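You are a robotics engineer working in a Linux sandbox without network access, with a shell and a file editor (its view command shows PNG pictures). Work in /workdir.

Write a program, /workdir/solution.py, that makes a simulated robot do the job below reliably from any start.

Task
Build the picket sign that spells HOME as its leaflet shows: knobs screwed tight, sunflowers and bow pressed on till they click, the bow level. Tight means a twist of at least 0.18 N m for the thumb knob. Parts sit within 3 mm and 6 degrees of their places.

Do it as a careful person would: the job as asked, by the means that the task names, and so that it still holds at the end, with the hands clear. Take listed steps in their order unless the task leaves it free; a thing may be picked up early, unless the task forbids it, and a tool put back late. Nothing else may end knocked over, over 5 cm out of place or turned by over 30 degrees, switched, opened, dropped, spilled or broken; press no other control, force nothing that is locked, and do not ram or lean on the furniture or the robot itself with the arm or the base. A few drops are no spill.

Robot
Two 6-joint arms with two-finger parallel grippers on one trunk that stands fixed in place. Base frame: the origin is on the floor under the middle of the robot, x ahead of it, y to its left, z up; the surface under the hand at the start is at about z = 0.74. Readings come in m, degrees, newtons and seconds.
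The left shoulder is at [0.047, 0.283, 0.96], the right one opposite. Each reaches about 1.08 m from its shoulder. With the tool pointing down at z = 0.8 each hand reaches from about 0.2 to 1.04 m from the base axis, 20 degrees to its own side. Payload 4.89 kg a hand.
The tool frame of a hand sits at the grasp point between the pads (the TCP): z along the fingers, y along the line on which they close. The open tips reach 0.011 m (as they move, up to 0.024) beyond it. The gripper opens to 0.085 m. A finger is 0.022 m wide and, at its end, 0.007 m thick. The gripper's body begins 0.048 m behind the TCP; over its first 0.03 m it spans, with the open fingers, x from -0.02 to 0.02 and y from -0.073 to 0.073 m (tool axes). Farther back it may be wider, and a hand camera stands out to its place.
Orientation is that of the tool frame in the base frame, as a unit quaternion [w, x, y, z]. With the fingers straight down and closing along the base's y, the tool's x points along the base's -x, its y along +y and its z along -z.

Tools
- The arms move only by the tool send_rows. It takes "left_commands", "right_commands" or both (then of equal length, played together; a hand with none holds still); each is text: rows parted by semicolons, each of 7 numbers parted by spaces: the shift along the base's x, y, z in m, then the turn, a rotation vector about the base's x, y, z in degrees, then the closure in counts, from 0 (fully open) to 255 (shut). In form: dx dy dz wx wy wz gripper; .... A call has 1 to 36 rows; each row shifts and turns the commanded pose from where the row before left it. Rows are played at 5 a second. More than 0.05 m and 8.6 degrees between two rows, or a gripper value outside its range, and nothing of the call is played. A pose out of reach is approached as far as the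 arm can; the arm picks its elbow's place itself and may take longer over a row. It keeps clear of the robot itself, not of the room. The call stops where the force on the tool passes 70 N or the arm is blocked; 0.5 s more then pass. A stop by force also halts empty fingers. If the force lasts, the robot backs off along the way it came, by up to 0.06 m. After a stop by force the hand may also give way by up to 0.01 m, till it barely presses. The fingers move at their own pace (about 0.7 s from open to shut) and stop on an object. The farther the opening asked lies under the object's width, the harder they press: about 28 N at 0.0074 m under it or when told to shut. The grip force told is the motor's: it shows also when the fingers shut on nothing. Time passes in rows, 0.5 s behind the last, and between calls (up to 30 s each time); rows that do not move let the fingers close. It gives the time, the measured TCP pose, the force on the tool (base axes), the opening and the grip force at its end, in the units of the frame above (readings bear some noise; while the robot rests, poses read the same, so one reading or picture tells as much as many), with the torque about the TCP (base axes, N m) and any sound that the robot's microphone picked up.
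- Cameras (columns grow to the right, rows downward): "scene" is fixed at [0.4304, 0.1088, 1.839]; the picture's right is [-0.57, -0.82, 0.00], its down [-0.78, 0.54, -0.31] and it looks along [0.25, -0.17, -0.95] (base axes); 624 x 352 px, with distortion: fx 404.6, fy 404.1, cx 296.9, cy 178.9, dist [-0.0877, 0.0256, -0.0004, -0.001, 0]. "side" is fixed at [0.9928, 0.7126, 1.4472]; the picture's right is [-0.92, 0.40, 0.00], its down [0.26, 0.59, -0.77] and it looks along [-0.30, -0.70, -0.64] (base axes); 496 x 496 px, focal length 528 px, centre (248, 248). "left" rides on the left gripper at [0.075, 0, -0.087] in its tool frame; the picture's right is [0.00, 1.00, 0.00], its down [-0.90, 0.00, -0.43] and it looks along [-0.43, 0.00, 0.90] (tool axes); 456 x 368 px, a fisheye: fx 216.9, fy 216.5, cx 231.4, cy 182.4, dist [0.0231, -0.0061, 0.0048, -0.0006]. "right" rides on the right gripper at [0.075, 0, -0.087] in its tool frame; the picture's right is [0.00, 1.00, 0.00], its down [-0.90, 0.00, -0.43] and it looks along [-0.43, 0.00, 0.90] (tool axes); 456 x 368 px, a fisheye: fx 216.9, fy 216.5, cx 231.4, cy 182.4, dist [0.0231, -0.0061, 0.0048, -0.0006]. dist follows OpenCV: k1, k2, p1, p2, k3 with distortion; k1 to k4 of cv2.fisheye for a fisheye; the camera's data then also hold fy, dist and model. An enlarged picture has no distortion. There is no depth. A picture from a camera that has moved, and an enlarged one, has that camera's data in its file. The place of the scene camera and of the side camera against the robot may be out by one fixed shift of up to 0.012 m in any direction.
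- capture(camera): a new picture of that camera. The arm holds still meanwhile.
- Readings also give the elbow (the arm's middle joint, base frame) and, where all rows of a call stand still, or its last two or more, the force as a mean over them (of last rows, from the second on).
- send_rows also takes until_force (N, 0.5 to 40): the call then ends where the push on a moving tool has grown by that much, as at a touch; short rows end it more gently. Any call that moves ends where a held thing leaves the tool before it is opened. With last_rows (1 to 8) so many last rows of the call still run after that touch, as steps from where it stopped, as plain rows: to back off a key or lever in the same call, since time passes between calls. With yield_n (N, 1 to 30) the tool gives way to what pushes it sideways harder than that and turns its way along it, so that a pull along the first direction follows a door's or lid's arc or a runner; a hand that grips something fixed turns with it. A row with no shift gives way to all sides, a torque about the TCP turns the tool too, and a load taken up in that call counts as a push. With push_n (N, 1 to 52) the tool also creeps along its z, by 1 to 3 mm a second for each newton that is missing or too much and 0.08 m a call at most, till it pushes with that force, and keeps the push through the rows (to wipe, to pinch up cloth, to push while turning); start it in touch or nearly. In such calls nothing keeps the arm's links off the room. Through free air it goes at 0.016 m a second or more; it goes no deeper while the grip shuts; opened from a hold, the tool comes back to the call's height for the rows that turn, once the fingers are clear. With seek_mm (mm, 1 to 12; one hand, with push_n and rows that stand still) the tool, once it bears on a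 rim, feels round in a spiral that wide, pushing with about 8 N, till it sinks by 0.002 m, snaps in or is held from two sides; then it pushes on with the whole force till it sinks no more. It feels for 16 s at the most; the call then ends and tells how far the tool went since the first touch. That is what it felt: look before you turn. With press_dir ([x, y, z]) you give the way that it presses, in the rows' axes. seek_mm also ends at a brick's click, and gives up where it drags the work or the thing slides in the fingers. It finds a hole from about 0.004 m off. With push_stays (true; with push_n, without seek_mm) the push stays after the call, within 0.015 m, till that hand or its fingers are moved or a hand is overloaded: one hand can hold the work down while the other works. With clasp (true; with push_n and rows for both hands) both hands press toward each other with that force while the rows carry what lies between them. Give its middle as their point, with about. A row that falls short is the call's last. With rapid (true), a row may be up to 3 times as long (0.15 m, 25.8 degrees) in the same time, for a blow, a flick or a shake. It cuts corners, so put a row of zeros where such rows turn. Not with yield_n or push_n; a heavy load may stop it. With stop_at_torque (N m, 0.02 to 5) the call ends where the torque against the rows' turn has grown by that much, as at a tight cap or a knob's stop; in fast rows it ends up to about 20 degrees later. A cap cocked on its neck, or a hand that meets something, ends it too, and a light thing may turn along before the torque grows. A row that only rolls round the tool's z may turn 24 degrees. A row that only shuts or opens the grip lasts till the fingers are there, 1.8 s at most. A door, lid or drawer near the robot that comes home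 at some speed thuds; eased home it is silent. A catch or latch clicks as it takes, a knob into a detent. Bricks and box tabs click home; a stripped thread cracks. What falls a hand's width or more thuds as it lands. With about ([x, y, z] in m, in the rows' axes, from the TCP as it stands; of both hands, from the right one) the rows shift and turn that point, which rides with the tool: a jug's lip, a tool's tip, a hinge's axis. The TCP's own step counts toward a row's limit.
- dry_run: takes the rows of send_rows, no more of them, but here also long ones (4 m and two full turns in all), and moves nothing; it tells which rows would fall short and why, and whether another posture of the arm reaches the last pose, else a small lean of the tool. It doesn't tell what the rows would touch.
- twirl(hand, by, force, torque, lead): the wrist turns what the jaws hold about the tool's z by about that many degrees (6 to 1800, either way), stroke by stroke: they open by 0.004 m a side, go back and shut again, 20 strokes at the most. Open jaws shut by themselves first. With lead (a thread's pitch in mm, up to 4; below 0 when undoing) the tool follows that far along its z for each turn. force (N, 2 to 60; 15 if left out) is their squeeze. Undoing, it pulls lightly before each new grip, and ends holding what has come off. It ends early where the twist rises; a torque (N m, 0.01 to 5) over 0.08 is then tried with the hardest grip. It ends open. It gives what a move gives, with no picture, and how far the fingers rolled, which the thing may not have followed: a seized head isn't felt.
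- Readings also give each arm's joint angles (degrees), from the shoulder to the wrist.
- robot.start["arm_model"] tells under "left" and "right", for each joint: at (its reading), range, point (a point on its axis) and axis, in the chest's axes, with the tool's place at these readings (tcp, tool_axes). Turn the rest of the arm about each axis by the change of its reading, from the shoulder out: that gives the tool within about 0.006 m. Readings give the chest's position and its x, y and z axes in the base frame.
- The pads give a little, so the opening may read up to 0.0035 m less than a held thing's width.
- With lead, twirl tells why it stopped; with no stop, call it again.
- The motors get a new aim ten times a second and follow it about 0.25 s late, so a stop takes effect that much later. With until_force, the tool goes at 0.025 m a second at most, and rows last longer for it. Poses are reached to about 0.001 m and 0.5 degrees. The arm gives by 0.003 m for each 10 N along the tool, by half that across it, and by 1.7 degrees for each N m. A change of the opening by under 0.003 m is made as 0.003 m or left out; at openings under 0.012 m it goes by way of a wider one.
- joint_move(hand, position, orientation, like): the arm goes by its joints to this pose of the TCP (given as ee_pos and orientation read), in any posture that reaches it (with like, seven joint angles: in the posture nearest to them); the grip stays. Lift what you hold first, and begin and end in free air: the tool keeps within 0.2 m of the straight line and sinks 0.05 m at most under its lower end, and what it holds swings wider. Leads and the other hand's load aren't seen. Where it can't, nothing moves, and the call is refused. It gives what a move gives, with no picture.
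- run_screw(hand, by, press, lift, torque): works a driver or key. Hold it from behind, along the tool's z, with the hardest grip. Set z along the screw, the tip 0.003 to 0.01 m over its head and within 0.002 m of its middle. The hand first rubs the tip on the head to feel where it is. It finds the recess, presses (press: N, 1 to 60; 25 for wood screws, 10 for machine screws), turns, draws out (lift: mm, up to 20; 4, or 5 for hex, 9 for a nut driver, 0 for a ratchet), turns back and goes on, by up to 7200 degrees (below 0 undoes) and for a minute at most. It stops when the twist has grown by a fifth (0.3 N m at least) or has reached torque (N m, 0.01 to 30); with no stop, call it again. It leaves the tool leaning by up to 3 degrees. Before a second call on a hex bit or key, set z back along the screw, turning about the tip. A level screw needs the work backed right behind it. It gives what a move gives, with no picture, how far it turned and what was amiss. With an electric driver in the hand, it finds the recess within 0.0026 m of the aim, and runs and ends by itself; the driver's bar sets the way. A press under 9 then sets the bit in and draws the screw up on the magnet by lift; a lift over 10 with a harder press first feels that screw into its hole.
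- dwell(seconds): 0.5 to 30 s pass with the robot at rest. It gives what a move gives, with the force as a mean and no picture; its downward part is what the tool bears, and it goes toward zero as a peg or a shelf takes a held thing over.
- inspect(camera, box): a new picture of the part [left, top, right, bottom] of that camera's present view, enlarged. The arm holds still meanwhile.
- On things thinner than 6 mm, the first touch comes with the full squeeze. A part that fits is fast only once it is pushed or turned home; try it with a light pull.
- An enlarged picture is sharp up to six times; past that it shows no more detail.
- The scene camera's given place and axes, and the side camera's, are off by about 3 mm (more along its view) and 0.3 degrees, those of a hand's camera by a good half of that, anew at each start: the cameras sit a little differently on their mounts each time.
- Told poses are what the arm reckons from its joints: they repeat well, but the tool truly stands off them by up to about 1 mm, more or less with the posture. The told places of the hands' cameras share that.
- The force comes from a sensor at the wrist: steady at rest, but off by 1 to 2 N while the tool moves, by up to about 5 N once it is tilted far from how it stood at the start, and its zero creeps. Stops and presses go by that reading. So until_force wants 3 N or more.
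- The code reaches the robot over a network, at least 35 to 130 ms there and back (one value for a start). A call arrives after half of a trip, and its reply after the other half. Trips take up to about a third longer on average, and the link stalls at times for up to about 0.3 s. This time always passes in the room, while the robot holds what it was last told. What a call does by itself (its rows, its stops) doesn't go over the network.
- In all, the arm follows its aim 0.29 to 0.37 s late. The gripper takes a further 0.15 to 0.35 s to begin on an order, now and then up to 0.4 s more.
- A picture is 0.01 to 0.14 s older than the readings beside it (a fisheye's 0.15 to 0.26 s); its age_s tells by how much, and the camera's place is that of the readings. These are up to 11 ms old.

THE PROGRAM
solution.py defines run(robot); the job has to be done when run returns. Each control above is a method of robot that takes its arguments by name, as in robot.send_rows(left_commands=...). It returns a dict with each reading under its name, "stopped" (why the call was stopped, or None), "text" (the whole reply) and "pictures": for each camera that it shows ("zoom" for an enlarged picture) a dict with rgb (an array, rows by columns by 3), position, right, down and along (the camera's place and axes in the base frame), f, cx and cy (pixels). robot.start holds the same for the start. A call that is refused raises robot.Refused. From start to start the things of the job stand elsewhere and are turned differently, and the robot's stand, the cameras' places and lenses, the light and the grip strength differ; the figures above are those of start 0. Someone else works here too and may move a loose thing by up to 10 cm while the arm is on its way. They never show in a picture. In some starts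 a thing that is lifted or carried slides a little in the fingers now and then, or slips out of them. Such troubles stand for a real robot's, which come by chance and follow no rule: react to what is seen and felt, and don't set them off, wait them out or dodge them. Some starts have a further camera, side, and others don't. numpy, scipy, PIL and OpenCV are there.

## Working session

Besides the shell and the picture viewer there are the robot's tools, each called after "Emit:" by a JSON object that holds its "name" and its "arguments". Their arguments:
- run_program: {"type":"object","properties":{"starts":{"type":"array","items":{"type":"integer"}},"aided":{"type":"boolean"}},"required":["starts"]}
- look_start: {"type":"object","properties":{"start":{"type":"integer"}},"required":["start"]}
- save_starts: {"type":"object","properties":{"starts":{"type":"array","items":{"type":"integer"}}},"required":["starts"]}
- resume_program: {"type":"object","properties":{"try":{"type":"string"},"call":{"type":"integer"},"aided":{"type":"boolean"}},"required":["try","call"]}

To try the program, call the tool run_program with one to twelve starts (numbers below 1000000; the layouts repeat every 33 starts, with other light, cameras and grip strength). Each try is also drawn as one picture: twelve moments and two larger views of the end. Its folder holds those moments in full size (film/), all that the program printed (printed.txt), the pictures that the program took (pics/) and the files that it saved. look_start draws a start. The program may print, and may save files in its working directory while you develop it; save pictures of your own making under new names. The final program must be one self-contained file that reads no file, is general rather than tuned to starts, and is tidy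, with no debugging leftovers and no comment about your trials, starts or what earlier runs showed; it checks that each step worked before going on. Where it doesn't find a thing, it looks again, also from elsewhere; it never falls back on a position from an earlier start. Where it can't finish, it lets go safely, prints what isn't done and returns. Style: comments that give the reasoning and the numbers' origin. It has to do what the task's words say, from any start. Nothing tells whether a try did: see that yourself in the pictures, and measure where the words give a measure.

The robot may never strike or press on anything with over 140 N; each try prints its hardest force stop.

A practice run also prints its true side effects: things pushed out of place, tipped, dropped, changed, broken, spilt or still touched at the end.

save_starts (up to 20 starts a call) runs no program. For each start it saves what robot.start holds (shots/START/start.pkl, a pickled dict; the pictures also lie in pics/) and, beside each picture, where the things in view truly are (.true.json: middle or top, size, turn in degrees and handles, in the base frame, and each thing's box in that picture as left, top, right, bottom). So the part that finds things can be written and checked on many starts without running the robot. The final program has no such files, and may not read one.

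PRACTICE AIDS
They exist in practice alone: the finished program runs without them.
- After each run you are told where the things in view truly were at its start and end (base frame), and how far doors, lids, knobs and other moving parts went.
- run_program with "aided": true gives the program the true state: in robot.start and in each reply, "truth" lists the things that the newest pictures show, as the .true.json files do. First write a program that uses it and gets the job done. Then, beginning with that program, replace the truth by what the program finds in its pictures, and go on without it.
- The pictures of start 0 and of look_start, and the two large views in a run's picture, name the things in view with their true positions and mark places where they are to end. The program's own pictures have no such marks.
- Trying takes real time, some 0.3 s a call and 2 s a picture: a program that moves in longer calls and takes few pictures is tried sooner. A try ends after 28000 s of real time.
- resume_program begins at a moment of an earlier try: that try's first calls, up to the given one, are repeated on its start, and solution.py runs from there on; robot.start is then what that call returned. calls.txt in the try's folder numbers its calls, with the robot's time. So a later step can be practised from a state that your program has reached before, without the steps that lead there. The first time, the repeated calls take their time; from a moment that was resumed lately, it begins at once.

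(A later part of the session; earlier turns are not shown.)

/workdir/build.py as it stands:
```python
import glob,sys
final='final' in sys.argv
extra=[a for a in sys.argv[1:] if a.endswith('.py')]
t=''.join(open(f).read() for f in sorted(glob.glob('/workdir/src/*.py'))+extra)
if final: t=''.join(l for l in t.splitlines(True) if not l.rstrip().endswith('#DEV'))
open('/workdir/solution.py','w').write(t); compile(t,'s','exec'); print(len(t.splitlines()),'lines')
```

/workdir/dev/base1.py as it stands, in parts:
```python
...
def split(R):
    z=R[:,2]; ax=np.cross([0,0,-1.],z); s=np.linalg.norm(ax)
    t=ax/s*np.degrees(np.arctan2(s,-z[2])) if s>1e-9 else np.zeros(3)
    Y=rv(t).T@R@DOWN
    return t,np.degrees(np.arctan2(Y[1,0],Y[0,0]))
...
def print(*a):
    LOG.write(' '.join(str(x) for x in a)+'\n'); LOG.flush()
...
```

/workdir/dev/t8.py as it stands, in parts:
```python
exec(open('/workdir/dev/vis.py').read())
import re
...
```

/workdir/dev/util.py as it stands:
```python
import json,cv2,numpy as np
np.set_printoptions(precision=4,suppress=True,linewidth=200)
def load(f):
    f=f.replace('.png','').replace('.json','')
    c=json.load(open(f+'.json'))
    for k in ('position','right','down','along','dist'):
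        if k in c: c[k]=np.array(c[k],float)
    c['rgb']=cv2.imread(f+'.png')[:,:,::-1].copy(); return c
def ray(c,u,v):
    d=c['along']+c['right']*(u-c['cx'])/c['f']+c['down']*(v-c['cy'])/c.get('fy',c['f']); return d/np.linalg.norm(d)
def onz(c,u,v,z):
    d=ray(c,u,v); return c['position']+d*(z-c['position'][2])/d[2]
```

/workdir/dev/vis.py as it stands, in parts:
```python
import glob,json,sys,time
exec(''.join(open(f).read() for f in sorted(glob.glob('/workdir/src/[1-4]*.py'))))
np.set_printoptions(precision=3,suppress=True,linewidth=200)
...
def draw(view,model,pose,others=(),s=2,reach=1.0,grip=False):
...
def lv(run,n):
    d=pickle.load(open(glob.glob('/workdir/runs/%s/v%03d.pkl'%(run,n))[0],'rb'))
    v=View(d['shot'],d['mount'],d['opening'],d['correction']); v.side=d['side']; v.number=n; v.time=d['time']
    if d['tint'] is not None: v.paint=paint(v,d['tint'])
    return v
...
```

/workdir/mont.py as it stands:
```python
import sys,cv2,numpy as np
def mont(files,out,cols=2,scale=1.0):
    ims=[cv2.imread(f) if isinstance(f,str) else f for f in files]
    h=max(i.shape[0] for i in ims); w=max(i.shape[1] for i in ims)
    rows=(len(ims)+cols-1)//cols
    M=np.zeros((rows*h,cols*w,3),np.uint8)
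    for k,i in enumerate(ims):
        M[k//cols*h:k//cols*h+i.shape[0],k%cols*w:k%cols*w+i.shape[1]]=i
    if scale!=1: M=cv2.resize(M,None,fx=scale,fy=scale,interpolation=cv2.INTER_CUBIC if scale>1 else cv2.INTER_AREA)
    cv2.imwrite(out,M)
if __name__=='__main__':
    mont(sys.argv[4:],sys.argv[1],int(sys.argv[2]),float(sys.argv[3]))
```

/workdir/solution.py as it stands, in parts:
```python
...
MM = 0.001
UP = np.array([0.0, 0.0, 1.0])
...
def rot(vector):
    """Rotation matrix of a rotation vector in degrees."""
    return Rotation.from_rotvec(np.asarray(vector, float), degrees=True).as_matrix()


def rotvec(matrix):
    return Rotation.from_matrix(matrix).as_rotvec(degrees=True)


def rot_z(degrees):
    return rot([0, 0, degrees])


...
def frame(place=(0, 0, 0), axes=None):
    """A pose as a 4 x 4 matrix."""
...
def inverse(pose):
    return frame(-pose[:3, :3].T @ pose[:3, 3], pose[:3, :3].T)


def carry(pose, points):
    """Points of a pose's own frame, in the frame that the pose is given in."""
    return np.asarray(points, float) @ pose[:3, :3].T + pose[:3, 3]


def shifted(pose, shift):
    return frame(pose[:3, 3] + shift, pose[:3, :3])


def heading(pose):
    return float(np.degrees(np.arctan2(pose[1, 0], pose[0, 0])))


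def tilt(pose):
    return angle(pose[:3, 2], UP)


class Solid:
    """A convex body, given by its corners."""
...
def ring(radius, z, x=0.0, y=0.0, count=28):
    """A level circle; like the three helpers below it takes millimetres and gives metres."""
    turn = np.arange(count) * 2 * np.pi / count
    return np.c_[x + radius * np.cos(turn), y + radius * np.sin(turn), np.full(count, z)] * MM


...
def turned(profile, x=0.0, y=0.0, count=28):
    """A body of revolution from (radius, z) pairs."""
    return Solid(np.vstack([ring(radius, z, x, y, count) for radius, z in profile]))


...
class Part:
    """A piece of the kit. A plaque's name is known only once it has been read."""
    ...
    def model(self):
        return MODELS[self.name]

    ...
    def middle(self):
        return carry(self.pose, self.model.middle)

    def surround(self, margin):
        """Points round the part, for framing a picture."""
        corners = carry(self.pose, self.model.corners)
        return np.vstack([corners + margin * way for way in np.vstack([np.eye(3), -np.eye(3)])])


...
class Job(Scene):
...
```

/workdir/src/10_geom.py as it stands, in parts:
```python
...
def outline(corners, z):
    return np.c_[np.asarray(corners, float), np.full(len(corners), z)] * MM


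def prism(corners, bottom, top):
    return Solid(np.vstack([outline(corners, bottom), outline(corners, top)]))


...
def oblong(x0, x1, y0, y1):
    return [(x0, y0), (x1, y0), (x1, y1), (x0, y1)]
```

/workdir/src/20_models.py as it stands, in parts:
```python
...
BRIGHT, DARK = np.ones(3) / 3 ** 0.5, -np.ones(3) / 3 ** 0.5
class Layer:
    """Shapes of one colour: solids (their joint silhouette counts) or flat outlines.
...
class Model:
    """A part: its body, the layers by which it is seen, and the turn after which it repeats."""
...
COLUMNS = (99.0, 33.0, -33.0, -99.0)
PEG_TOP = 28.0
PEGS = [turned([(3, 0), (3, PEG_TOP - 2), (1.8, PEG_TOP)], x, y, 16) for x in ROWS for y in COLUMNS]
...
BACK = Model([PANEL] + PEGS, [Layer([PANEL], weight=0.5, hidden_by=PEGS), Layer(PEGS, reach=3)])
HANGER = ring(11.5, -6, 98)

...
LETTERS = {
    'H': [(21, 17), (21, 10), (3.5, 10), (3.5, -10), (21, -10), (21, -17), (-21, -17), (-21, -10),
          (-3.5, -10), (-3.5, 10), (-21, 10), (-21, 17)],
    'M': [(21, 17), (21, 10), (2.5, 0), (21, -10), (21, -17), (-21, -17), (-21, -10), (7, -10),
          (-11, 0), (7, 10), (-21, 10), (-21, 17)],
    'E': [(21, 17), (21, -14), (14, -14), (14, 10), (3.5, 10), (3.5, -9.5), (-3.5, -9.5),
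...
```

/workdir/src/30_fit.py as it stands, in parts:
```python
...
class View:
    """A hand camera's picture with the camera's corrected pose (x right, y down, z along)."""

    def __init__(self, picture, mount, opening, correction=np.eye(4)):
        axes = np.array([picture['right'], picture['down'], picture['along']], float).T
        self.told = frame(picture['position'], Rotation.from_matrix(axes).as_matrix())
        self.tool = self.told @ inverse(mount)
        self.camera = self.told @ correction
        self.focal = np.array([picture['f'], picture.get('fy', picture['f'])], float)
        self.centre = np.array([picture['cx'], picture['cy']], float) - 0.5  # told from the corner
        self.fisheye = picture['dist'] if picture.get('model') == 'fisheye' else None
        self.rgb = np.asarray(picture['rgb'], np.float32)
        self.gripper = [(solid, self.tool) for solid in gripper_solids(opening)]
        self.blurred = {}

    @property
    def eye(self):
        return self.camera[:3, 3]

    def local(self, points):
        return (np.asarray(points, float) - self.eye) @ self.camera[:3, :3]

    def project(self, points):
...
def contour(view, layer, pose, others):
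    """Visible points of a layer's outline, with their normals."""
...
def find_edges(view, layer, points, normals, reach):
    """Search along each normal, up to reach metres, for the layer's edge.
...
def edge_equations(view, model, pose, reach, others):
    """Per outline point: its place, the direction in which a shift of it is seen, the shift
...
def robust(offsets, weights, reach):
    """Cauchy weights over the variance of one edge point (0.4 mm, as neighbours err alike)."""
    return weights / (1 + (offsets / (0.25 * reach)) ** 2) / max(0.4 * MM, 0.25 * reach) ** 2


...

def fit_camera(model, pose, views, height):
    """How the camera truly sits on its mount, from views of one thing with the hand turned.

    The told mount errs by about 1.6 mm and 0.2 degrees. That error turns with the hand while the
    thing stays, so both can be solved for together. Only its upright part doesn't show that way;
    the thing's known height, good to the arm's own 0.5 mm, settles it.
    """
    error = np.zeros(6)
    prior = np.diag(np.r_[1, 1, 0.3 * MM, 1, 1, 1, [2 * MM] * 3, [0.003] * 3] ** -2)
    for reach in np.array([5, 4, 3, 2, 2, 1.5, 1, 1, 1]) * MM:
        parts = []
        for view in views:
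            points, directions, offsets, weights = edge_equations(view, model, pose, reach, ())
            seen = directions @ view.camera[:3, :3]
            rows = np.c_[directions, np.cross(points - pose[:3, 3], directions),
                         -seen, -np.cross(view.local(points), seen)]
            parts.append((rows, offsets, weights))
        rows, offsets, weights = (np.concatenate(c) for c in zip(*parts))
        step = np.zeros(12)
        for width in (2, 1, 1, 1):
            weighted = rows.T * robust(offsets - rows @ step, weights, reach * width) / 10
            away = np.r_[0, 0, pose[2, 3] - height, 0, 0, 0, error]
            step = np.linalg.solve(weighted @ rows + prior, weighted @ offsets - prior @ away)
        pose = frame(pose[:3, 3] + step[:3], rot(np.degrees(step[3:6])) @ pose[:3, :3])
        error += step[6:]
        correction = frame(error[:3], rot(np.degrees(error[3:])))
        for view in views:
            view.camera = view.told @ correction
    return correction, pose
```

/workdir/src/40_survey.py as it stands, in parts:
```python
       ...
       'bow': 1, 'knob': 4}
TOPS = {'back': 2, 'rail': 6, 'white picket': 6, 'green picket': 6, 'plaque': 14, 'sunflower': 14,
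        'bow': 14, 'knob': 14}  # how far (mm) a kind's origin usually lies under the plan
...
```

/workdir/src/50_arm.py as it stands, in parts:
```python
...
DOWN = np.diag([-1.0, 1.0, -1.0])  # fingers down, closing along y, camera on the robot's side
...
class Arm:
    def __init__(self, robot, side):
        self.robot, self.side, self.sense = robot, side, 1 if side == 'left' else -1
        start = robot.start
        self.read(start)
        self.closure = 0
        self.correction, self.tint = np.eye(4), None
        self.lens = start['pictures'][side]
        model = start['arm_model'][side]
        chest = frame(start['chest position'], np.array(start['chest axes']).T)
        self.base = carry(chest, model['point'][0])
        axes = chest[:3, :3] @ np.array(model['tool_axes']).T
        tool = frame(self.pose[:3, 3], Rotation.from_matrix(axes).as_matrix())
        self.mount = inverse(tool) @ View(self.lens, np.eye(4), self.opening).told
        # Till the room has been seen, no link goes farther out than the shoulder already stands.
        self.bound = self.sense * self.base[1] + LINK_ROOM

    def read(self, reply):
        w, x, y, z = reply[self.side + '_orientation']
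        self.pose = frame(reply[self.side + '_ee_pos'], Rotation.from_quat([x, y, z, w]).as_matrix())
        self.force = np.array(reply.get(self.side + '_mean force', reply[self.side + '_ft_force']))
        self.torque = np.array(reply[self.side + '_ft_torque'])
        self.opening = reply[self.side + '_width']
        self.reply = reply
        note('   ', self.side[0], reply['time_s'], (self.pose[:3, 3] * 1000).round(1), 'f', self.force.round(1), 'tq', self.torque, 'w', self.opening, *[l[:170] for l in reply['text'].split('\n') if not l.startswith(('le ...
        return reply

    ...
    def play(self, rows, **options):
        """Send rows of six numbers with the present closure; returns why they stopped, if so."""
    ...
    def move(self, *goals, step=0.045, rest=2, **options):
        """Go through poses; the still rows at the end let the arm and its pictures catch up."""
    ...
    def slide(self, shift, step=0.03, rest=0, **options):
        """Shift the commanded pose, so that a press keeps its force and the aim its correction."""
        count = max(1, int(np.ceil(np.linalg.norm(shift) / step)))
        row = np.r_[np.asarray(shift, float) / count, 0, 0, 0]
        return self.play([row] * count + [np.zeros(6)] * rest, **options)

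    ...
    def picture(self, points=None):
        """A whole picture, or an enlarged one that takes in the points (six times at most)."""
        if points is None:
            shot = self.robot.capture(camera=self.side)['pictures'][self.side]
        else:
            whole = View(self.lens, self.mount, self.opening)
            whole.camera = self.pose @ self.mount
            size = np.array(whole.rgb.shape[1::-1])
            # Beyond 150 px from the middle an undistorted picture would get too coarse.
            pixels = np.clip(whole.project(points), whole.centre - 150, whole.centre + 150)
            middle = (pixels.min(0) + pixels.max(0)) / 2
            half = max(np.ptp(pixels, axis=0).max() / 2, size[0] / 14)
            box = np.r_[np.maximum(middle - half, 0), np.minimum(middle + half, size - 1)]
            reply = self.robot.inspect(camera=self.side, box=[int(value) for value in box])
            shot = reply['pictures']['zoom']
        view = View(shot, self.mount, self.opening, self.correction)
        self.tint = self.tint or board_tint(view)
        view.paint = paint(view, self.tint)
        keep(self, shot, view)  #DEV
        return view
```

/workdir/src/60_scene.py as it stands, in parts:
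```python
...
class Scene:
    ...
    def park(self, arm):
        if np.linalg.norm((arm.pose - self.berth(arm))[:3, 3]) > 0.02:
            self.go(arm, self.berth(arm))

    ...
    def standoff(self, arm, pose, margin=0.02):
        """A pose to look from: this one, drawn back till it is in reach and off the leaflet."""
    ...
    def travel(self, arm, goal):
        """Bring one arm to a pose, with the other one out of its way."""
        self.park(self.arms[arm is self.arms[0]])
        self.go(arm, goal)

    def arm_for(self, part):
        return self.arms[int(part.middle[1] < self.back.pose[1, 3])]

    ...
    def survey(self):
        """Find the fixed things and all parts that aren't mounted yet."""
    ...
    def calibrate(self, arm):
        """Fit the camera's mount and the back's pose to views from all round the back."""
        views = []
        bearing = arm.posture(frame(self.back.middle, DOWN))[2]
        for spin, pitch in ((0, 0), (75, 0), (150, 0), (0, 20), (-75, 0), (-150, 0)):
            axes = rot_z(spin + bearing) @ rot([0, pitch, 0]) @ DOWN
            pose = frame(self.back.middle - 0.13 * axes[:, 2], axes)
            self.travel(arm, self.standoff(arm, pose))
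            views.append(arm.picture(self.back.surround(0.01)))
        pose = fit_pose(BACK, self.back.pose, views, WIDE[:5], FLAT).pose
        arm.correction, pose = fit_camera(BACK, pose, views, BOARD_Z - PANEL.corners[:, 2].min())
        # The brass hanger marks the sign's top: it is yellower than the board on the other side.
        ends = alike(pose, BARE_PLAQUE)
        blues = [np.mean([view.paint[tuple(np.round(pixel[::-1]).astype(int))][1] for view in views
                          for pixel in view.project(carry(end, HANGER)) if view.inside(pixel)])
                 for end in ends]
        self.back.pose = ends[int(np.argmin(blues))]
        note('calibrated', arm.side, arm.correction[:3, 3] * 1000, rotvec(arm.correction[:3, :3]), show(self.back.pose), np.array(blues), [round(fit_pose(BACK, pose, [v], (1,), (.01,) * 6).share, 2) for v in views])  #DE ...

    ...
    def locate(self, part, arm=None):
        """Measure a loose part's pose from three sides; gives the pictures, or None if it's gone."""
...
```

```bash
cd /workdir && python3 - <<'EOF'
import re
def sub(f,a,b,n=1):
    t=open(f).read(); assert a in t,(f,a); open(f,'w').write(t.replace(a,b) if n==0 else t.replace(a,b,n))
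sub('src/30_fit.py','''    """A hand camera's picture with the camera's corrected pose (x right, y down, z along)."""

    def __init__(self, picture, mount, opening, correction=np.eye(4)):
        axes = np.array([picture['right'], picture['down'], picture['along']], float).T
        self.told = frame(picture['position'], Rotation.from_matrix(axes).as_matrix())
        self.tool = self.told @ inverse(mount)
        self.camera = self.told @ correction
''','''    """A hand camera's picture with the camera's pose (x right, y down, z along).

    That pose is reckoned from the tool's, so that what is seen and where the hand goes agree.
    """

    def __init__(self, picture, tool, mount, opening):
        self.tool, self.camera = tool, tool @ mount
''')
t=open('src/30_fit.py').read()
i=t.index('def fit_camera')
t=t[:i]+'''def fit_mount(model, pose, views, height):
    """How the camera truly sits in the tool frame, from views of one thing with the hand turned.

    The told place errs by up to 3 mm and 0.3 degrees. That error turns with the hand while the
    thing stays, so both can be solved for together. Only its upright part hardly shows that way;
    the thing's known height settles it. Returns the mount and the thing's pose.
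    """
    told, error = inverse(views[0].tool) @ views[0].camera, np.zeros(6)
    prior = np.diag(np.r_[1, 1, 0.1 * MM, 1, 1, 1, [3 * MM] * 3, [0.004] * 3] ** -2)
    for reach in np.array([6, 5, 4, 3, 2, 2, 1.5, 1, 1, 1]) * MM:
        parts = []
        for view in views:
            points, directions, offsets, weights = edge_equations(view, model, pose, reach, ())
            seen = directions @ view.camera[:3, :3]
            rows = np.c_[directions, np.cross(points - pose[:3, 3], directions),
                         -seen, -np.cross(view.local(points), seen)]
            parts.append((rows, offsets, weights))
        rows, offsets, weights = (np.concatenate(c) for c in zip(*parts))
        step = np.zeros(12)
        for width in (2, 1, 1, 1):
            weighted = rows.T * robust(offsets - rows @ step, weights, reach * width) / 10
            away = np.r_[0, 0, pose[2, 3] - height, 0, 0, 0, error]
            step = np.linalg.solve(weighted @ rows + prior, weighted @ offsets - prior @ away)
        pose = frame(pose[:3, 3] + step[:3], rot(np.degrees(step[3:6])) @ pose[:3, :3])
        error += step[6:]
        mount = told @ frame(error[:3], rot(np.degrees(error[3:])))
        for view in views:
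            view.camera = view.tool @ mount
    return mount, pose
'''
open('src/30_fit.py','w').write(t)
sub('src/50_arm.py','''        self.correction, self.tint = np.eye(4), None
''','''        self.tint = None
''')
sub('src/50_arm.py','''        axes = chest[:3, :3] @ np.array(model['tool_axes']).T
        tool = frame(self.pose[:3, 3], Rotation.from_matrix(axes).as_matrix())
        self.mount = inverse(tool) @ View(self.lens, np.eye(4), self.opening).told
''','''        axes = np.array([self.lens[name] for name in ('right', 'down', 'along')], float).T
        self.mount = inverse(self.pose) @ frame(self.lens['position'],
                                                Rotation.from_matrix(axes).as_matrix())
''')
sub('src/50_arm.py','''            shot = self.robot.capture(camera=self.side)['pictures'][self.side]
''','''            shot = self.read(self.robot.capture(camera=self.side))['pictures'][self.side]
''')
sub('src/50_arm.py','''            whole = View(self.lens, self.mount, self.opening)
            whole.camera = self.pose @ self.mount
''','''            whole = View(self.lens, self.pose, self.mount, self.opening)
''')
sub('src/50_arm.py','''            shot = reply['pictures']['zoom']
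        view = View(shot, self.mount, self.opening, self.correction)
''','''            shot = self.read(reply)['pictures']['zoom']
        view = View(shot, self.pose, self.mount, self.opening)
''')
sub('src/60_scene.py','''        arm.correction, pose = fit_camera(BACK''','''        arm.mount, pose = fit_mount(BACK''')
sub('src/60_scene.py','''arm.correction[:3, 3] * 1000, rotvec(arm.correction[:3, :3])''','''arm.mount[:3, 3] * 1000, rotvec(arm.mount[:3, :3])''')
sub('src/20_models.py','PEG_TOP = 28.0','PEG_TOP = 26.0')
sub('src/20_models.py','-12, 0)\nBACK','-14, 0)\nBACK')
sub('src/20_models.py','HANGER = ring(11.5, -6, 98)','HANGER = ring(11.5, -7, 98)')
sub('src/40_survey.py',"TOPS = {'back': 2,","TOPS = {'back': 0,")
open('src/05_dev.py','w').write('''import pickle, os, time, base64  #DEV
LOGS = {}  #DEV
SHOTS = []  #DEV
def note(*a, level=1):  #DEV
    import numpy as np  #DEV
    np.set_printoptions(precision=2, suppress=True, linewidth=250)  #DEV
    if not LOGS: LOGS.update({1: open('log.txt', 'w'), 2: open('full.txt', 'w')})  #DEV
    for k in range(level, 3): LOGS[k].write(' '.join(str(x) for x in a) + '\\n'); LOGS[k].flush()  #DEV
def keep(arm, shot, view):  #DEV
    view.number = len(SHOTS); SHOTS.append(0)  #DEV
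    pickle.dump(dict(shot={k: v for k, v in shot.items() if k != 'rgb'}, jpg=cv2.imencode('.png', shot['rgb'])[1].tobytes(), mount=arm.mount, opening=arm.opening, tool=arm.pose, tint=arm.tint, side=arm.side, time=arm.reply['time_s']), open('v%03d.pkl' % view.number, 'wb'))  #DEV
    note('    view', view.number, level=2)  #DEV
def show(T): return '%s tilt %.1f head %.2f' % ((T[:3, 3] * 1000).round(1), tilt(T), heading(T))  #DEV
def extras(reply): return {k: v for k, v in reply.items() if not k.startswith(('left', 'right', 'chest', 'text', 'pictures', 'arm_model', 'time_s', 'truth')) and v is not None}  #DEV
class Counted:  #DEV
    def __init__(self, robot): self.r, self.start, self.Refused, self.n = robot, robot.start, robot.Refused, 0  #DEV
    def __getattr__(self, name):  #DEV
        def call(**k): self.n += 1; return getattr(self.r, name)(**k)  #DEV
        return call  #DEV
def checkpoint(job, name):  #DEV
    part = lambda p: dict(p.__dict__)  #DEV
    d = dict(n=job.robot.n, arms=[{k: (v if k != 'lens' else dict(v, rgb=v['rgb'].shape)) for k, v in a.__dict__.items() if k not in ('robot', 'reply')} for a in job.arms], room=dict(table=job.room.table, board=job.room.board, leaflet=[(s.corners, p) for s, p in job.room.leaflet]), back=part(job.back), loose=[part(p) for p in job.loose], mounted=[part(p) for p in job.mounted])  #DEV
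    pickle.dump(d, open('state_%s.pkl' % name, 'wb')); note('checkpoint', name, 'call', d['n'])  #DEV
def restore(robot, blob):  #DEV
    d = pickle.loads(base64.b64decode(blob)); job = Job.__new__(Job); job.robot = robot; robot.n = d['n']; job.held = None  #DEV
    def make(cls, fields): o = cls.__new__(cls); o.__dict__.update(fields); return o  #DEV
    def part(fields): p = Part(fields['kind'], fields['pose']); p.__dict__.update(fields); return p  #DEV
    job.arms = [make(Arm, dict(a, robot=robot, lens=dict(a['lens'], rgb=np.zeros(a['lens']['rgb'], np.uint8)))) for a in d['arms']]  #DEV
    for a in job.arms: a.read(robot.start)  #DEV
    job.room = make(Room, dict(d['room'], leaflet=[(Solid(c), p) for c, p in d['room']['leaflet']]))  #DEV
    job.back, job.loose, job.mounted = part(d['back']), [part(p) for p in d['loose']], [part(p) for p in d['mounted']]  #DEV
    return job  #DEV
STATE = None  #DEV
''')
sub('src/50_arm.py',"""*[l[:170] for l in reply['text'].split('\\n') if not l.startswith(('left_', 'right_', 'chest', 'time', 'left joints', 'right joints'))], level=2)""","""extras(reply) or '', level=2)""")
open('build.py','w').write('''import glob,sys,base64,pickle
final='final' in sys.argv
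extra=[a for a in sys.argv[1:] if a.endswith('.py')]
t=''.join(open(f).read() for f in sorted(glob.glob('/workdir/src/*.py'))+extra)
for a in sys.argv[1:]:
    if a.endswith('.pkl'):
        b=open(a,'rb').read(); t=t.replace('STATE = None  #DEV','STATE = %r  #DEV'%base64.b64encode(b)); print('resume at call',pickle.loads(b)['n'])
if final: t=''.join(l for l in t.splitlines(True) if not l.rstrip().endswith('#DEV'))
open('/workdir/solution.py','w').write(t); compile(t,'s','exec'); print(len(t.splitlines()),'lines')
''')
sub('dev/vis.py','''    v=View(d['shot'],d['mount'],d['opening'],d['correction']);''','''    d['shot']['rgb']=cv2.imdecode(np.frombuffer(d['jpg'],np.uint8),1)
    v=View(d['shot'],d['tool'],d['mount'],d['opening']);''')
sub('dev/vis.py',"src/[1-4]*.py","src/[1-4]*.py")
EOF
cat > dev/x_a.py <<'EOF'
def run(robot):
    robot=Counted(robot)
    job=Job(robot)
    for a in job.arms: job.park(a)
    job.survey()
    for a in job.arms[::-1]: job.calibrate(a)
    checkpoint(job,'00')
    # ring views round one of each kind, for the models
    seen=set()
    for p in sorted(job.loose,key=lambda p:-p.middle[1]):
        if p.kind in seen and p.kind!='plaque': continue
        seen.add(p.kind)
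        note(p.kind); job.locate(p); arm=job.arm_for(p)
        if p.kind in ('knob','sunflower','bow') or p.name=='wreath':
            for spin,pitch,h in ((0,0,.05),(90,0,.05),(-90,0,.05),(0,-25,.06),(0,25,.06)):
                axes=rot_z(spin)@rot([0,pitch,0])@DOWN
                job.travel(arm,job.standoff(arm,frame(p.middle-h*axes[:,2],axes)))
                note(' ring',arm.picture(p.surround(0.004)).number)
    arm=job.arms[0]
    for y in COLUMNS[:2]:
        top=carry(job.back.pose,[-.062,y*MM,.026])
        for spin,pitch,h in ((0,0,.06),(90,0,.06),(-90,0,.06),(0,-25,.06),(0,25,.06)):
            axes=rot_z(spin)@rot([0,pitch,0])@DOWN
            job.travel(arm,job.standoff(arm,frame(top-h*axes[:,2],axes)))
            note(' peg',y,arm.picture(top+np.array([[0,0,.005],[0,0,-.028]])).number)
    pickle.dump([(p.name,p.pose) for p in job.loose+[job.back]],open('parts.pkl','wb'))
    # positioning trials
    for arm in job.arms:
      for k,xy in enumerate(((.62,.08),(.75,.03))):
        goal=frame([xy[0],xy[1]*arm.sense,.84],DOWN)
        job.travel(arm,shifted(goal,UP*.04))
        arm.move(goal)
        out=[(arm.pose-goal)[:3,3]*1000]
        for i in range(3):
            arm.play([np.zeros(6)]*3); out.append((arm.pose-goal)[:3,3]*1000)
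        note('still',*out)
        out=[]
        for i in range(4):
            arm.slide(UP*.012); arm.slide(-UP*.012,.004,rest=1); out.append((arm.pose-goal)[:3,3]*1000)
        note('repeat',*out)
        out=[]
        for i in range(5):
            e=(goal-arm.pose)[:3,3]; arm.play([np.r_[e+UP*.012,0,0,0]]+[np.r_[-UP*.004,0,0,0]]*3+[np.zeros(6)]); out.append((arm.pose-goal)[:3,3]*1000)
        note('redo',*out)
        out=[]
        for i in range(10):
            arm.slide(-UP*.001); out.append((arm.pose-goal)[:3,3]*1000)
        note('creep',*out)
        out=[]
        for i in range(10):
            arm.slide(np.array([0,.0003,0])); out.append((arm.pose-goal)[:3,3]*1000)
        note('side y',*out)
        out=[]
        for i in range(10):
            arm.slide(np.array([.0003,0,0])); out.append((arm.pose-goal)[:3,3]*1000)
        note('side x',*out)
EOF
python3 build.py dev/x_a.py
```

```text
1649 lines
```

Emit:
{"name": "run_program", "arguments": {"starts": [10]}}

```text
start 10: the program crashed; ended at 9 s after 4 calls; force stops 0; side effects: none; picture: runs/010_start10/film.png
truly, at the start (base frame, m): sign back middle [0.7, -0.015, 0.769], turned -90.0 degrees; white picket middle [0.646, 0.37, 0.765], turned -90.0 degrees; green picket middle [0.646, 0.285, 0.765], turned -90.0 degrees; white picket middle [0.646, -0.315, 0.765], turned -90.0 degrees; green picket middle [0.672, -0.395, 0.763], turned 88.0 degrees; cross rail middle [0.547, -0.015, 0.761], turned -90.0 degrees; cross rail middle [0.85, -0.015, 0.761], turned -90.0 degrees; letter h plaque middle [0.82, 0.285, 0.757], turned -90.0 degrees; wreath plaque middle [0.802, 0.369, 0.765], turned 99.0 degrees; letter m plaque middle [0.951, -0.299, 0.748], turned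 -129.0 degrees; letter e plaque middle [0.849, -0.283, 0.757], turned 89.0 degrees; thumb knob middle [0.549, 0.154, 0.758], turned -103.0 degrees; sunflower button middle [0.69, 0.195, 0.759], turned -90.0 degrees; thumb knob middle [0.625, 0.195, 0.758], turned -90.0 degrees; sunflower button middle [0.755, 0.195, 0.759], turned -90.0 degrees; thumb knob middle [0.577, -0.255, 0.758], turned -17.0 degrees
truly, at the end (base frame, m): sign back middle [0.7, -0.015, 0.769], turned -90.0 degrees; white picket middle [0.646, 0.37, 0.765], turned -90.0 degrees; green picket middle [0.646, 0.285, 0.765], turned -90.0 degrees; white picket middle [0.646, -0.315, 0.765], turned -90.0 degrees; green picket middle [0.672, -0.395, 0.763], turned 88.0 degrees; cross rail middle [0.547, -0.015, 0.761], turned -90.0 degrees; cross rail middle [0.85, -0.015, 0.761], turned -90.0 degrees; letter h plaque middle [0.82, 0.285, 0.757], turned -90.0 degrees; wreath plaque middle [0.802, 0.369, 0.765], turned 99.0 degrees; letter m plaque middle [0.951, -0.299, 0.748], turned -129.0 degrees; letter e plaque middle [0.849, -0.283, 0.757], turned 89.0 degrees; thumb knob middle [0.549, 0.154, 0.758], turned -103.0 degrees; sunflower button middle [0.69, 0.195, 0.759], turned -90.0 degrees; thumb knob middle [0.625, 0.195, 0.758], turned -90.0 degrees; sunflower button middle [0.755, 0.195, 0.759], turned -90.0 degrees; thumb knob middle [0.577, -0.255, 0.758], turned -17.0 degrees
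Traceback (most recent call last):
  File "solution.py", line 1598, in run
    job.survey()
    ~~~~~~~~~~^^
  File "solution.py", line 1157, in survey
    views += self.sweep(*[(0.72, 90), (near + 0.05, 0), (near + 0.2, 0)][attempt])
             ~~~~~~~~~~^^^^^^^^^^^^^^^^^^^^^^^^^^^^^^^^^^^^^^^^^^^^^^^^^^^^^^^^^^^
  File "solution.py", line 1145, in sweep
    own.append(arm.picture())
               ~~~~~~~~~~~^^
  File "solution.py", line 876, in picture
    shot = self.read(self.robot.capture(camera=self.side))['pictures'][self.side]
           ~~~~~~~~~^^^^^^^^^^^^^^^^^^^^^^^^^^^^^^^^^^^^^^
  File "solution.py", line 776, in read
    w, x, y, z = reply[self.side + '_orientation']
                 ~~~~~^^^^^^^^^^^^^^^^^^^^^^^^^^^^
KeyError: 'left_orientation'
```

```bash
cd /workdir && python3 - <<'EOF'
def sub(f,a,b):
    t=open(f).read(); assert a in t,(f,a); open(f,'w').write(t.replace(a,b,1))
sub('src/50_arm.py',"self.read(self.robot.capture(camera=self.side))['pictures']","self.robot.capture(camera=self.side)['pictures']")
sub('src/50_arm.py',"self.read(reply)['pictures']['zoom']","reply['pictures']['zoom']")
EOF
cat > dev/sub.py <<'EOF'
def sub(f,a,b):
    f='/workdir/src/'+f if '/' not in f else f
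    t=open(f).read(); assert t.count(a)==1,(f,t.count(a),a); open(f,'w').write(t.replace(a,b))
def between(f,a,b,new):
    f='/workdir/src/'+f if '/' not in f else f
    t=open(f).read(); assert t.count(a)==1,(f,t.count(a),a); i=t.index(a); j=t.index(b,i+1) if b else len(t)
    open(f,'w').write(t[:i]+new+t[j:])
EOF
python3 build.py dev/x_a.py
```

```text
1649 lines
```

Emit:
{"name": "run_program", "arguments": {"starts": [10]}}

```text
start 10: the program ran to its end; ended at 532 s after 355 calls; force stops 0; side effects: none; picture: runs/011_start10/film.png
truly, at the start (base frame, m): sign back middle [0.7, -0.015, 0.769], turned -90.0 degrees; white picket middle [0.646, 0.37, 0.765], turned -90.0 degrees; green picket middle [0.646, 0.285, 0.765], turned -90.0 degrees; white picket middle [0.646, -0.315, 0.765], turned -90.0 degrees; green picket middle [0.672, -0.395, 0.763], turned 88.0 degrees; cross rail middle [0.547, -0.015, 0.761], turned -90.0 degrees; cross rail middle [0.85, -0.015, 0.761], turned -90.0 degrees; letter h plaque middle [0.82, 0.285, 0.757], turned -90.0 degrees; wreath plaque middle [0.802, 0.369, 0.765], turned 99.0 degrees; letter m plaque middle [0.951, -0.299, 0.748], turned -129.0 degrees; letter e plaque middle [0.849, -0.283, 0.757], turned 89.0 degrees; thumb knob middle [0.549, 0.154, 0.758], turned -103.0 degrees; sunflower button middle [0.69, 0.195, 0.759], turned -90.0 degrees; thumb knob middle [0.625, 0.195, 0.758], turned -90.0 degrees; sunflower button middle [0.755, 0.195, 0.759], turned -90.0 degrees; thumb knob middle [0.577, -0.255, 0.758], turned -17.0 degrees
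truly, at the end (base frame, m): sign back middle [0.7, -0.015, 0.769], turned -90.0 degrees; white picket middle [0.646, 0.37, 0.765], turned -90.0 degrees; green picket middle [0.646, 0.285, 0.765], turned -90.0 degrees; white picket middle [0.646, -0.315, 0.765], turned -90.0 degrees; green picket middle [0.672, -0.395, 0.763], turned 88.0 degrees; cross rail middle [0.547, -0.015, 0.761], turned -90.0 degrees; cross rail middle [0.85, -0.015, 0.761], turned -90.0 degrees; letter h plaque middle [0.82, 0.285, 0.757], turned -90.0 degrees; wreath plaque middle [0.802, 0.369, 0.765], turned 99.0 degrees; letter m plaque middle [0.951, -0.299, 0.748], turned -129.0 degrees; letter e plaque middle [0.849, -0.283, 0.757], turned 89.0 degrees; thumb knob middle [0.549, 0.154, 0.758], turned -103.0 degrees; sunflower button middle [0.69, 0.195, 0.759], turned -90.0 degrees; thumb knob middle [0.625, 0.195, 0.758], turned -90.0 degrees; sunflower button middle [0.755, 0.195, 0.759], turned -90.0 degrees; thumb knob middle [0.577, -0.255, 0.758], turned -17.0 degrees
```

```bash
cd /workdir; grep -vE "shows|flat |stock|refind|letters" runs/011_start10/log.txt | cut -c1-330 | tr '\n' '~' | sed 's/~ ring / /g; s/~ peg [0-9.]* / /g' | tr '~' '\n'
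```

```text
calibrated right [ 73.44  -1.86 -86.79] [-20.05 -20.02  88.34] [687.3 -14.4 763. ] tilt 0.1 head 0.20 [-0.1   0.02] [0.42, 0.44, 0.59, 0.62, 0.54, 0.67]
calibrated left [ 76.47  -1.36 -87.38] [-19.95 -19.93  88.31] [687.  -14.9 763. ] tilt 0.1 head 0.10 [-0.1  -0.01] [0.45, 0.48, 0.64, 0.58, 0.53, 0.54]
checkpoint 00 call 40
white picket
  located white picket [634.9 369.9 757.9] tilt 0.1 head 0.07 share 0.71 views 18
plaque
      wreath [-0.57 -0.54  0.04 -0.37]
  located wreath [801.6 368.9 750.1] tilt 0.1 head -170.91 share 0.85 views 21 24 25 26 27 28
bow
  located bow [919.7 312.1 740.3] tilt 0.1 head 31.71 share 0.81 views 29 32 33 34 35 36
green picket
  located green picket [635.1 284.9 757.7] tilt 0.0 head 0.05 share 0.70 views 37
plaque
  located H [819.5 285.1 750.4] tilt 0.3 head 0.02 share 0.87 views 40
sunflower
  located sunflower [689.8 195.  749.6] tilt 0.1 head 0.64 share 0.37 views 43 46 47 48 49 50
knob
  located knob [624.8 194.8 750.4] tilt 0.1 head 1.65 share 0.73 views 51 54 55 56 57 58
rail
  located rail [547.1 -14.7 758. ] tilt 0.2 head 0.19 share 0.49 views 59
plaque
  located E [ 849.4 -282.8  750. ] tilt 0.1 head 179.59 share 0.79 views 62
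plaque
  located M [ 950.6 -298.4  740.9] tilt 0.1 head -38.68 share 0.81 views 65 68 69 70 71 72 73 74 75 76 77
still [-0.5  0.6 -0.9] [-0.5  0.6 -0.7] [-0.5  0.6 -0.7] [-0.5  0.6 -0.7]
repeat [-0.3  0.3 -0.4] [-0.2  0.3 -0.5] [-0.6  0.5 -0.4] [-0.6  0.4 -1. ]
redo [ 0.3 -0.3  0.4] [ 0.3 -0.3 -0.1] [-0.6  0.5  0.2] [ 0.5 -0.4  0.1] [-0.4 -0.2  0.1]
creep [-0.3  0.2 -0.8] [-0.4  0.1 -1.9] [-0.2  0.2 -3.1] [-0.2  0.1 -4.2] [-0.4  0.3 -5.1] [-0.1  0.3 -5.9] [-0.2  0.3 -6.9] [-0.5  0.2 -8.2] [-0.5  0.2 -9.1] [ -0.4   0.1 -10. ]
side y [ -0.4   0.1 -10.1] [ -0.4   0.1 -10.1] [  0.2   1.1 -10.1] [  0.2   1.  -10.2] [  0.2   1.  -10.1] [ -0.7   1.9 -10. ] [ -0.2   2.6 -10.2] [ -0.2   2.5 -10.2] [ -0.2   2.5 -10.2] [ -0.2   2.5 -10.2]
side x [ -0.2   2.5 -10.2] [  0.5   3.3 -10.2] [  0.4   3.3 -10.2] [  0.5   3.3 -10.2] [  1.5   2.8 -10. ] [  1.5   2.9 -10. ] [  2.1   3.5 -10. ] [  2.1   3.5 -10.1] [  2.8   2.8 -10. ] [  2.8   2.8 -10. ]
still [ 0.4 -0.3 -0.2] [ 0.4 -0.3 -0.1] [ 0.4 -0.3 -0.1] [ 0.4 -0.3 -0.1]
repeat [ 0.4  0.  -0.1] [ 0.7 -0.3  0. ] [ 0.9 -0.3  0.2] [ 0.8 -0.1 -0.3]
redo [-0.7 -0.3  0.4] [ 0.8 -0.1 -0.2] [-0.5  0.3  0.2] [-0.2  0.2 -0.2] [ 0.3 -0.3  0.4]
creep [ 0.2 -0.3 -0.6] [ 0.1 -0.3 -1.6] [ 0.4 -0.2 -2.8] [ 0.3 -0.2 -3.8] [ 0.2 -0.3 -4.7] [ 0.2 -0.3 -5.9] [ 0.1 -0.3 -6.5] [ 0.3 -0.4 -8. ] [ 0.1 -0.5 -9. ] [ 0.  -0.3 -9.9]
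side y [ 0.  -0.3 -9.9] [ 0.  -0.3 -9.9] [ 0.6  0.7 -9.9] [ 0.5  0.6 -9.9] [ 0.5  0.6 -9.8] [ 0.6  1.7 -9.8] [ 0.5  1.6 -9.9] [ 0.5  1.6 -9.8] [ 0.5  1.6 -9.8] [ 0.5  3.  -9.9]
side x [ 0.4  3.  -9.9] [  1.1   2.5 -10.1] [  1.1   2.5 -10. ] [  1.1   2.5 -10. ] [  1.1   2.5 -10. ] [ 2.5  3.  -9.9] [ 2.4  2.8 -9.7] [ 2.4  2.8 -9.8] [ 3.   2.2 -9.8] [ 3.8  2.8 -9.6]
still [-0.1 -0.2  0.4] [-0.1 -0.2  0.5] [-0.1 -0.2  0.5] [-0.1 -0.2  0.5]
repeat [ 0.8 -0.4 -0.3] [ 0.2 -0.6  0.1] [ 0.5 -0.9  0.4] [ 0.3 -0.6  0. ]
redo [0.1 0.8 0.4] [-0.3 -0.4 -0.1] [ 0.   0.1 -0.3] [0.1 0.1 0.1] [ 0.  -0.1  0.1]
creep [ 0.  -0.1 -0.8] [ 0.1  0.  -2. ] [ 0.   0.2 -2.8] [ 0.1 -0.1 -3.9] [ 0.1 -0.2 -4.7] [-0.1  0.1 -5.7] [ 0.1 -0.3 -6.7] [ 0.1  0.  -7.9] [ 0.1 -0.2 -8.8] [  0.   -0.1 -10. ]
side y [ -0.1  -0.1 -10. ] [  0.   -0.1 -10. ] [  0.6   0.7 -10.2] [  0.6   0.7 -10.1] [ -0.4   1.4 -10. ] [ -0.4   1.3 -10. ] [ 0.4  2.  -9.7] [ 0.5  2.  -9.7] [ 0.5  2.  -9.7] [ 0.5  2.  -9.7]
side x [ 0.5  2.  -9.7] [  1.   3. -10.] [ 1.   2.9 -9.9] [ 1.   3.  -9.9] [ 1.9  2.3 -9.9] [ 1.9  2.3 -9.9] [  2.3   3.3 -10. ] [  2.3   3.3 -10. ] [ 3.2  2.5 -9.9] [ 3.2  2.6 -9.9]
still [ 0.5 -0.2 -0.3] [ 0.5 -0.1 -0.1] [ 0.5 -0.1 -0.1] [ 0.5 -0.1 -0.1]
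repeat [ 0.7 -0.1  0. ] [ 0.5 -0.1  0.3] [ 0.4 -0.3  0.5] [ 0.3 -0.3 -0.1]
redo [-0.5  0.4  0.1] [0.7 0.2 0.2] [-0.6 -0.1  0.2] [ 0.7 -0.4  0.1] [ 0.2  0.1 -0.3]
creep [ 0.   0.1 -1.3] [ 0.   0.2 -2.4] [-0.1  0.3 -3.3] [-0.1  0.2 -4.2] [ 0.1  0.4 -5.4] [-0.1  0.3 -6.3] [-0.2  0.3 -7.4] [ 0.   0.2 -8.4] [ 0.2  0.4 -9.6] [  0.    0.2 -10.8]
side y [  0.    0.2 -10.7] [  0.    0.2 -10.7] [ -0.3   1.8 -10.5] [ -0.2   1.7 -10.4] [ -0.2   1.7 -10.4] [ -0.2   1.7 -10.4] [  0.    2.6 -10.6] [  0.1   2.5 -10.5] [ -0.6   3.2 -10.5] [ -0.7   3.1 -10.6]
side x [ -0.7   3.1 -10.6] [  0.8   3.2 -10.7] [  0.7   3.2 -10.5] [  0.7   3.2 -10.5] [  0.7   3.2 -10.5] [  2.3   3.6 -10.2] [  2.3   3.7 -10.3] [  2.3   3.7 -10.3] [  2.3   3.7 -10.3] [  3.    2.9 -10.5]
```

```bash
cd /workdir && cat > dev/ba.py <<'EOF'
exec(open('/workdir/dev/vis.py').read())
def corners_of(model): return [ (s.corners if isinstance(s,Solid) else s) for L in model.layers for s in L.shapes]
def eqs(view,make,th,pose,reach,others=(),cache={}):
    key=(id(make),tuple(th))
    if key not in cache:
        m=make(*th); c0=corners_of(m); dc=[]
        for i in range(len(th)):
            t=np.array(th,float); t[i]+=0.01
            dc.append([(b-a)/0.01 for a,b in zip(c0,corners_of(make(*t)))])
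        cache[key]=m,dc
    m,dc=cache[key]
    out=[];k=0
    for L in m.layers:
        ks=range(k,k+len(L.shapes)); k+=len(L.shapes)
        p,n=contour(view,L,pose,others)
        if len(p)<4: continue
        o,w=find_edges(view,L,p,n,reach)
        loc=view.local(p); sl=-(n*loc[:,:2]).sum(1)/loc[:,2]; d=np.c_[n,sl]@view.camera[:3,:3].T
        # displacement of each point: find the loop segment it lies on
        q=carry(inverse(pose),p); best=np.full(len(q),9.); disp=np.zeros((len(q),len(th),3))
        for kk,s in zip(ks,L.shapes):
            c=s.corners if isinstance(s,Solid) else s
            idx=cv2.convexHull(view.project(carry(pose,c)).astype(np.float32),returnPoints=False)[:,0] if isinstance(s,Solid) else np.arange(len(c))
            a=c[idx]; b=np.roll(a,-1,0); ab=b-a
            t=np.clip(((q[:,None]-a)*ab).sum(2)/((ab*ab).sum(1)+1e-15),0,1); dist=np.linalg.norm(a+t[...,None]*ab-q[:,None],axis=2)
            j=dist.argmin(1); r=np.arange(len(q)); use=dist[r,j]<best; best[use]=dist[r,j][use]
            for i in range(len(th)):
                da=dc[i][kk][idx]; db=np.roll(da,-1,0)
                disp[use,i]=(da[j]*(1-t[r,j,None])+db[j]*t[r,j,None])[use]
        J=np.einsum('nik,nk->ni',disp@pose[:3,:3].T,d)
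        out.append((p,d,o,w*L.weight,J))
    if not out: return None
    return [np.concatenate(c) for c in zip(*out)]
def bundle(items,mounts,reaches=(2,1.5,1,1,.7,.7,.7),fitmount=True,thsig=1.0,verbose=True):
    """items: dicts(make,th,pose,views,sig(6 prior sigmas mm/deg), anchor z)"""
    sides=list(mounts); off={}; n=6*len(sides)
    groups={}
    for it in items:
        it['o']=n; n+=6; it.setdefault('anchor',it['pose'].copy())
        g=it['g']
        if id(g) not in groups: groups[id(g)]=g; g['o']=n; n+=len(g['th']); g.setdefault('th0',np.array(g['th'],float))
    for reach in np.array(reaches)*MM:
        R=[];O=[];W=[]
        for it in items:
            g=it['g']
            for v in it['views']:
                v.camera=v.tool@mounts[v.side]
                e=eqs(v,g['make'],g['th'],it['pose'],reach,it.get('others',()))
                if e is None: continue
                p,d,o,w,J=e; rows=np.zeros((len(p),n)); seen=d@v.camera[:3,:3]; k=6*sides.index(v.side)
                rows[:,k:k+6]=np.c_[-seen,-np.cross(v.local(p),seen)]
                rows[:,it['o']:it['o']+6]=np.c_[d,np.cross(p-it['pose'][:3,3],d)]
                rows[:,g['o']:g['o']+len(g['th'])]=J
                R.append(rows);O.append(o);W.append(w*min(1,60/len(p)))
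        R,O,W=map(np.concatenate,(R,O,W))
        P=np.zeros(n); away=np.zeros(n); P[:6*len(sides)]=np.tile([3*MM]*3+[.004]*3,len(sides))**-2.*(1 if fitmount else 1e8)
        for it in items:
            P[it['o']:it['o']+6]=np.r_[np.array(it['sig'][:3])*MM,np.radians(it['sig'][3:])]**-2.
            away[it['o']:it['o']+6]=np.r_[(it['pose']-it['anchor'])[:3,3],np.radians(rotvec(it['pose'][:3,:3]@it['anchor'][:3,:3].T))]
        for g in groups.values():
            s=slice(g['o'],g['o']+len(g['th'])); P[s]=np.array(g.get('sig',[thsig]*len(g['th'])),float)**-2.; away[s]=g['th']-g['th0']
        step=np.zeros(n)
        for wd in (2,1,1,1):
            Wt=R.T*robust(O-R@step,W,reach*wd); H=Wt@R+np.diag(P); step=np.linalg.solve(H,Wt@O-P*away)
        for k,s in enumerate(sides): mounts[s]=mounts[s]@frame(step[6*k:6*k+3],rot(np.degrees(step[6*k+3:6*k+6])))
        for it in items:
            x=step[it['o']:it['o']+6]; it['pose']=frame(it['pose'][:3,3]+x[:3],rot(np.degrees(x[3:]))@it['pose'][:3,:3])
        for g in groups.values(): g['th']=np.array(g['th'])+step[g['o']:g['o']+len(g['th'])]
    sd=np.sqrt(np.diag(np.linalg.inv(H)))
    if verbose:
        for s in sides: print(s,mounts[s][:3,3]*1000,rotvec(mounts[s][:3,:3]))
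        for it in items: print(it['g']['name'],show(it['pose']))
        for g in groups.values(): print(g['name'],g['th'].round(2),'+-',sd[g['o']:g['o']+len(g['th'])].round(2))
EOF
cat > dev/t9.py <<'EOF'
exec(open('/workdir/dev/ba.py').read())
RUN='011_start10'
V=lambda ns:[lv(RUN,n) for n in ns]
parts=pickle.load(open('runs/%s/parts.pkl'%RUN,'rb'))
def near(name,x,y): return min((p for n,p in parts if n==name),key=lambda p:np.hypot(p[0,3]-x,p[1,3]-y)).copy()
mounts={'left':lv(RUN,20).tool,'right':None}
mounts={'left':inverse(lv(RUN,20).tool)@lv(RUN,20).camera,'right':inverse(lv(RUN,63).tool)@lv(RUN,63).camera}
def back(hx,hy,th,px,c0,c1,r,top,sh,rt):
    pegs=[turned([(r,0),(r,top-sh),(rt,top)],x,y,16) for x in (-px,px) for y in (c0,c1,-c1,-c0)]
    panel=prism(oblong(-hx,hx,-hy,hy),-th,0)
    return Model([panel]+pegs,[Layer([panel],weight=.5,hidden_by=pegs),Layer(pegs)])
def picket(x0,x1,x2,hy,th,hb,tb,r,px):
    slat=prism([(x0,-hy),(x1,-hy),(x2,0),(x1,hy),(x0,hy)],0,th); boss=prism(oblong(-hb,hb,-hb,hb),th,tb)
    return Model([slat,boss],[Layer([slat],weight=.5),Layer([boss]),Layer([ring(r,th,x) for x in (-px,px)],DARK,3,3)])
def plaque(letter):
    def make(hx,hy,th,lz):
        pl=prism(oblong(-hx,hx,-hy,hy),0,th)
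        return Model([pl],[Layer([pl]),Layer([outline(LETTERS[letter],lz)],BRIGHT)])
    return make
G=dict(back=dict(name='back',make=back,th=[85,145,14,62,99,33,3,26,2,1.8]),
 picket=dict(name='picket',make=picket,th=[-95,92,118,26,9,7.5,16,3.5,62]),
 **{l:dict(name=l,make=plaque(l),th=[28,25,14,16]) for l in 'HME'})
sig=[5,5,5,.1,.1,2]
items=[dict(g=G['back'],pose=near('back',0,0),views=V(list(range(6,18))+list(range(68,78))),sig=sig),
 dict(g=G['picket'],pose=near('white picket',.63,.37),views=V([18,19,20]),sig=sig),
 dict(g=G['picket'],pose=near('green picket',.63,.28),views=V([37,38,39]),sig=sig),
 dict(g=G['H'],pose=near('H',0,0),views=V([40,41,42]),sig=sig),
 dict(g=G['E'],pose=near('E',0,0),views=V([62,63,64]),sig=sig),
 dict(g=G['M'],pose=near('M',0,0),views=V([65,66,67]),sig=sig)]
for it,z in zip(items[1:],(.757,.757,.749,.749,.740)): it['pose'][2,3]=z; it['sig']=[5,5,.2,.1,.1,2]
bundle(items,mounts)
pickle.dump(mounts,open('dev/mounts11.pkl','wb'))
m=back(*G['back']['th'])
mont([draw(v,m,items[0]['pose'],s=1,reach=.7) for v in items[0]['views'][12:]]+[draw(v,m,items[0]['pose'],s=1,reach=.7) for v in items[0]['views'][6:8]],'m.png',4)
EOF
time python3 dev/t9.py
```

```text
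left [ 76.2827  -0.8039 -86.4665] [-19.8978 -20.0329  88.4125]
right [ 73.6877  -2.2769 -85.2623] [-20.2393 -20.0619  88.5281]
back [687.08 -14.8  762.86] tilt 0.06 head 0.01
picket [635.05 370.06 757.06] tilt 0.07 head -0.06
picket [635.32 285.03 756.94] tilt 0.04 head -0.07
H [819.78 285.19 749.05] tilt 0.25 head -0.07
E [ 849.34 -282.94  748.99] tilt 0.08 head 179.40
M [ 950.81 -298.78  739.98] tilt 0.13 head -38.84
back [ 84.67 144.46  14.    61.89  98.88  32.91   2.97  26.13   1.58   1.66] +- [0.09 0.16 1.   0.05 0.08 0.07 0.03 0.53 0.52 0.58]
picket [-94.67  91.93 117.93  25.88   9.18   7.79  15.4    3.34  61.97] +- [0.13 0.36 0.38 0.07 0.27 0.13 0.46 0.05 0.08]
H [27.81 24.79 14.37 16.83] +- [0.1  0.09 0.36 0.28]
E [27.8  24.83 13.72 16.28] +- [0.1  0.09 0.36 0.27]
M [27.85 24.92 13.55 16.06] +- [0.1  0.09 0.38 0.28]
real	0m3.495s
user	0m4.068s
sys	0m0.379s
```

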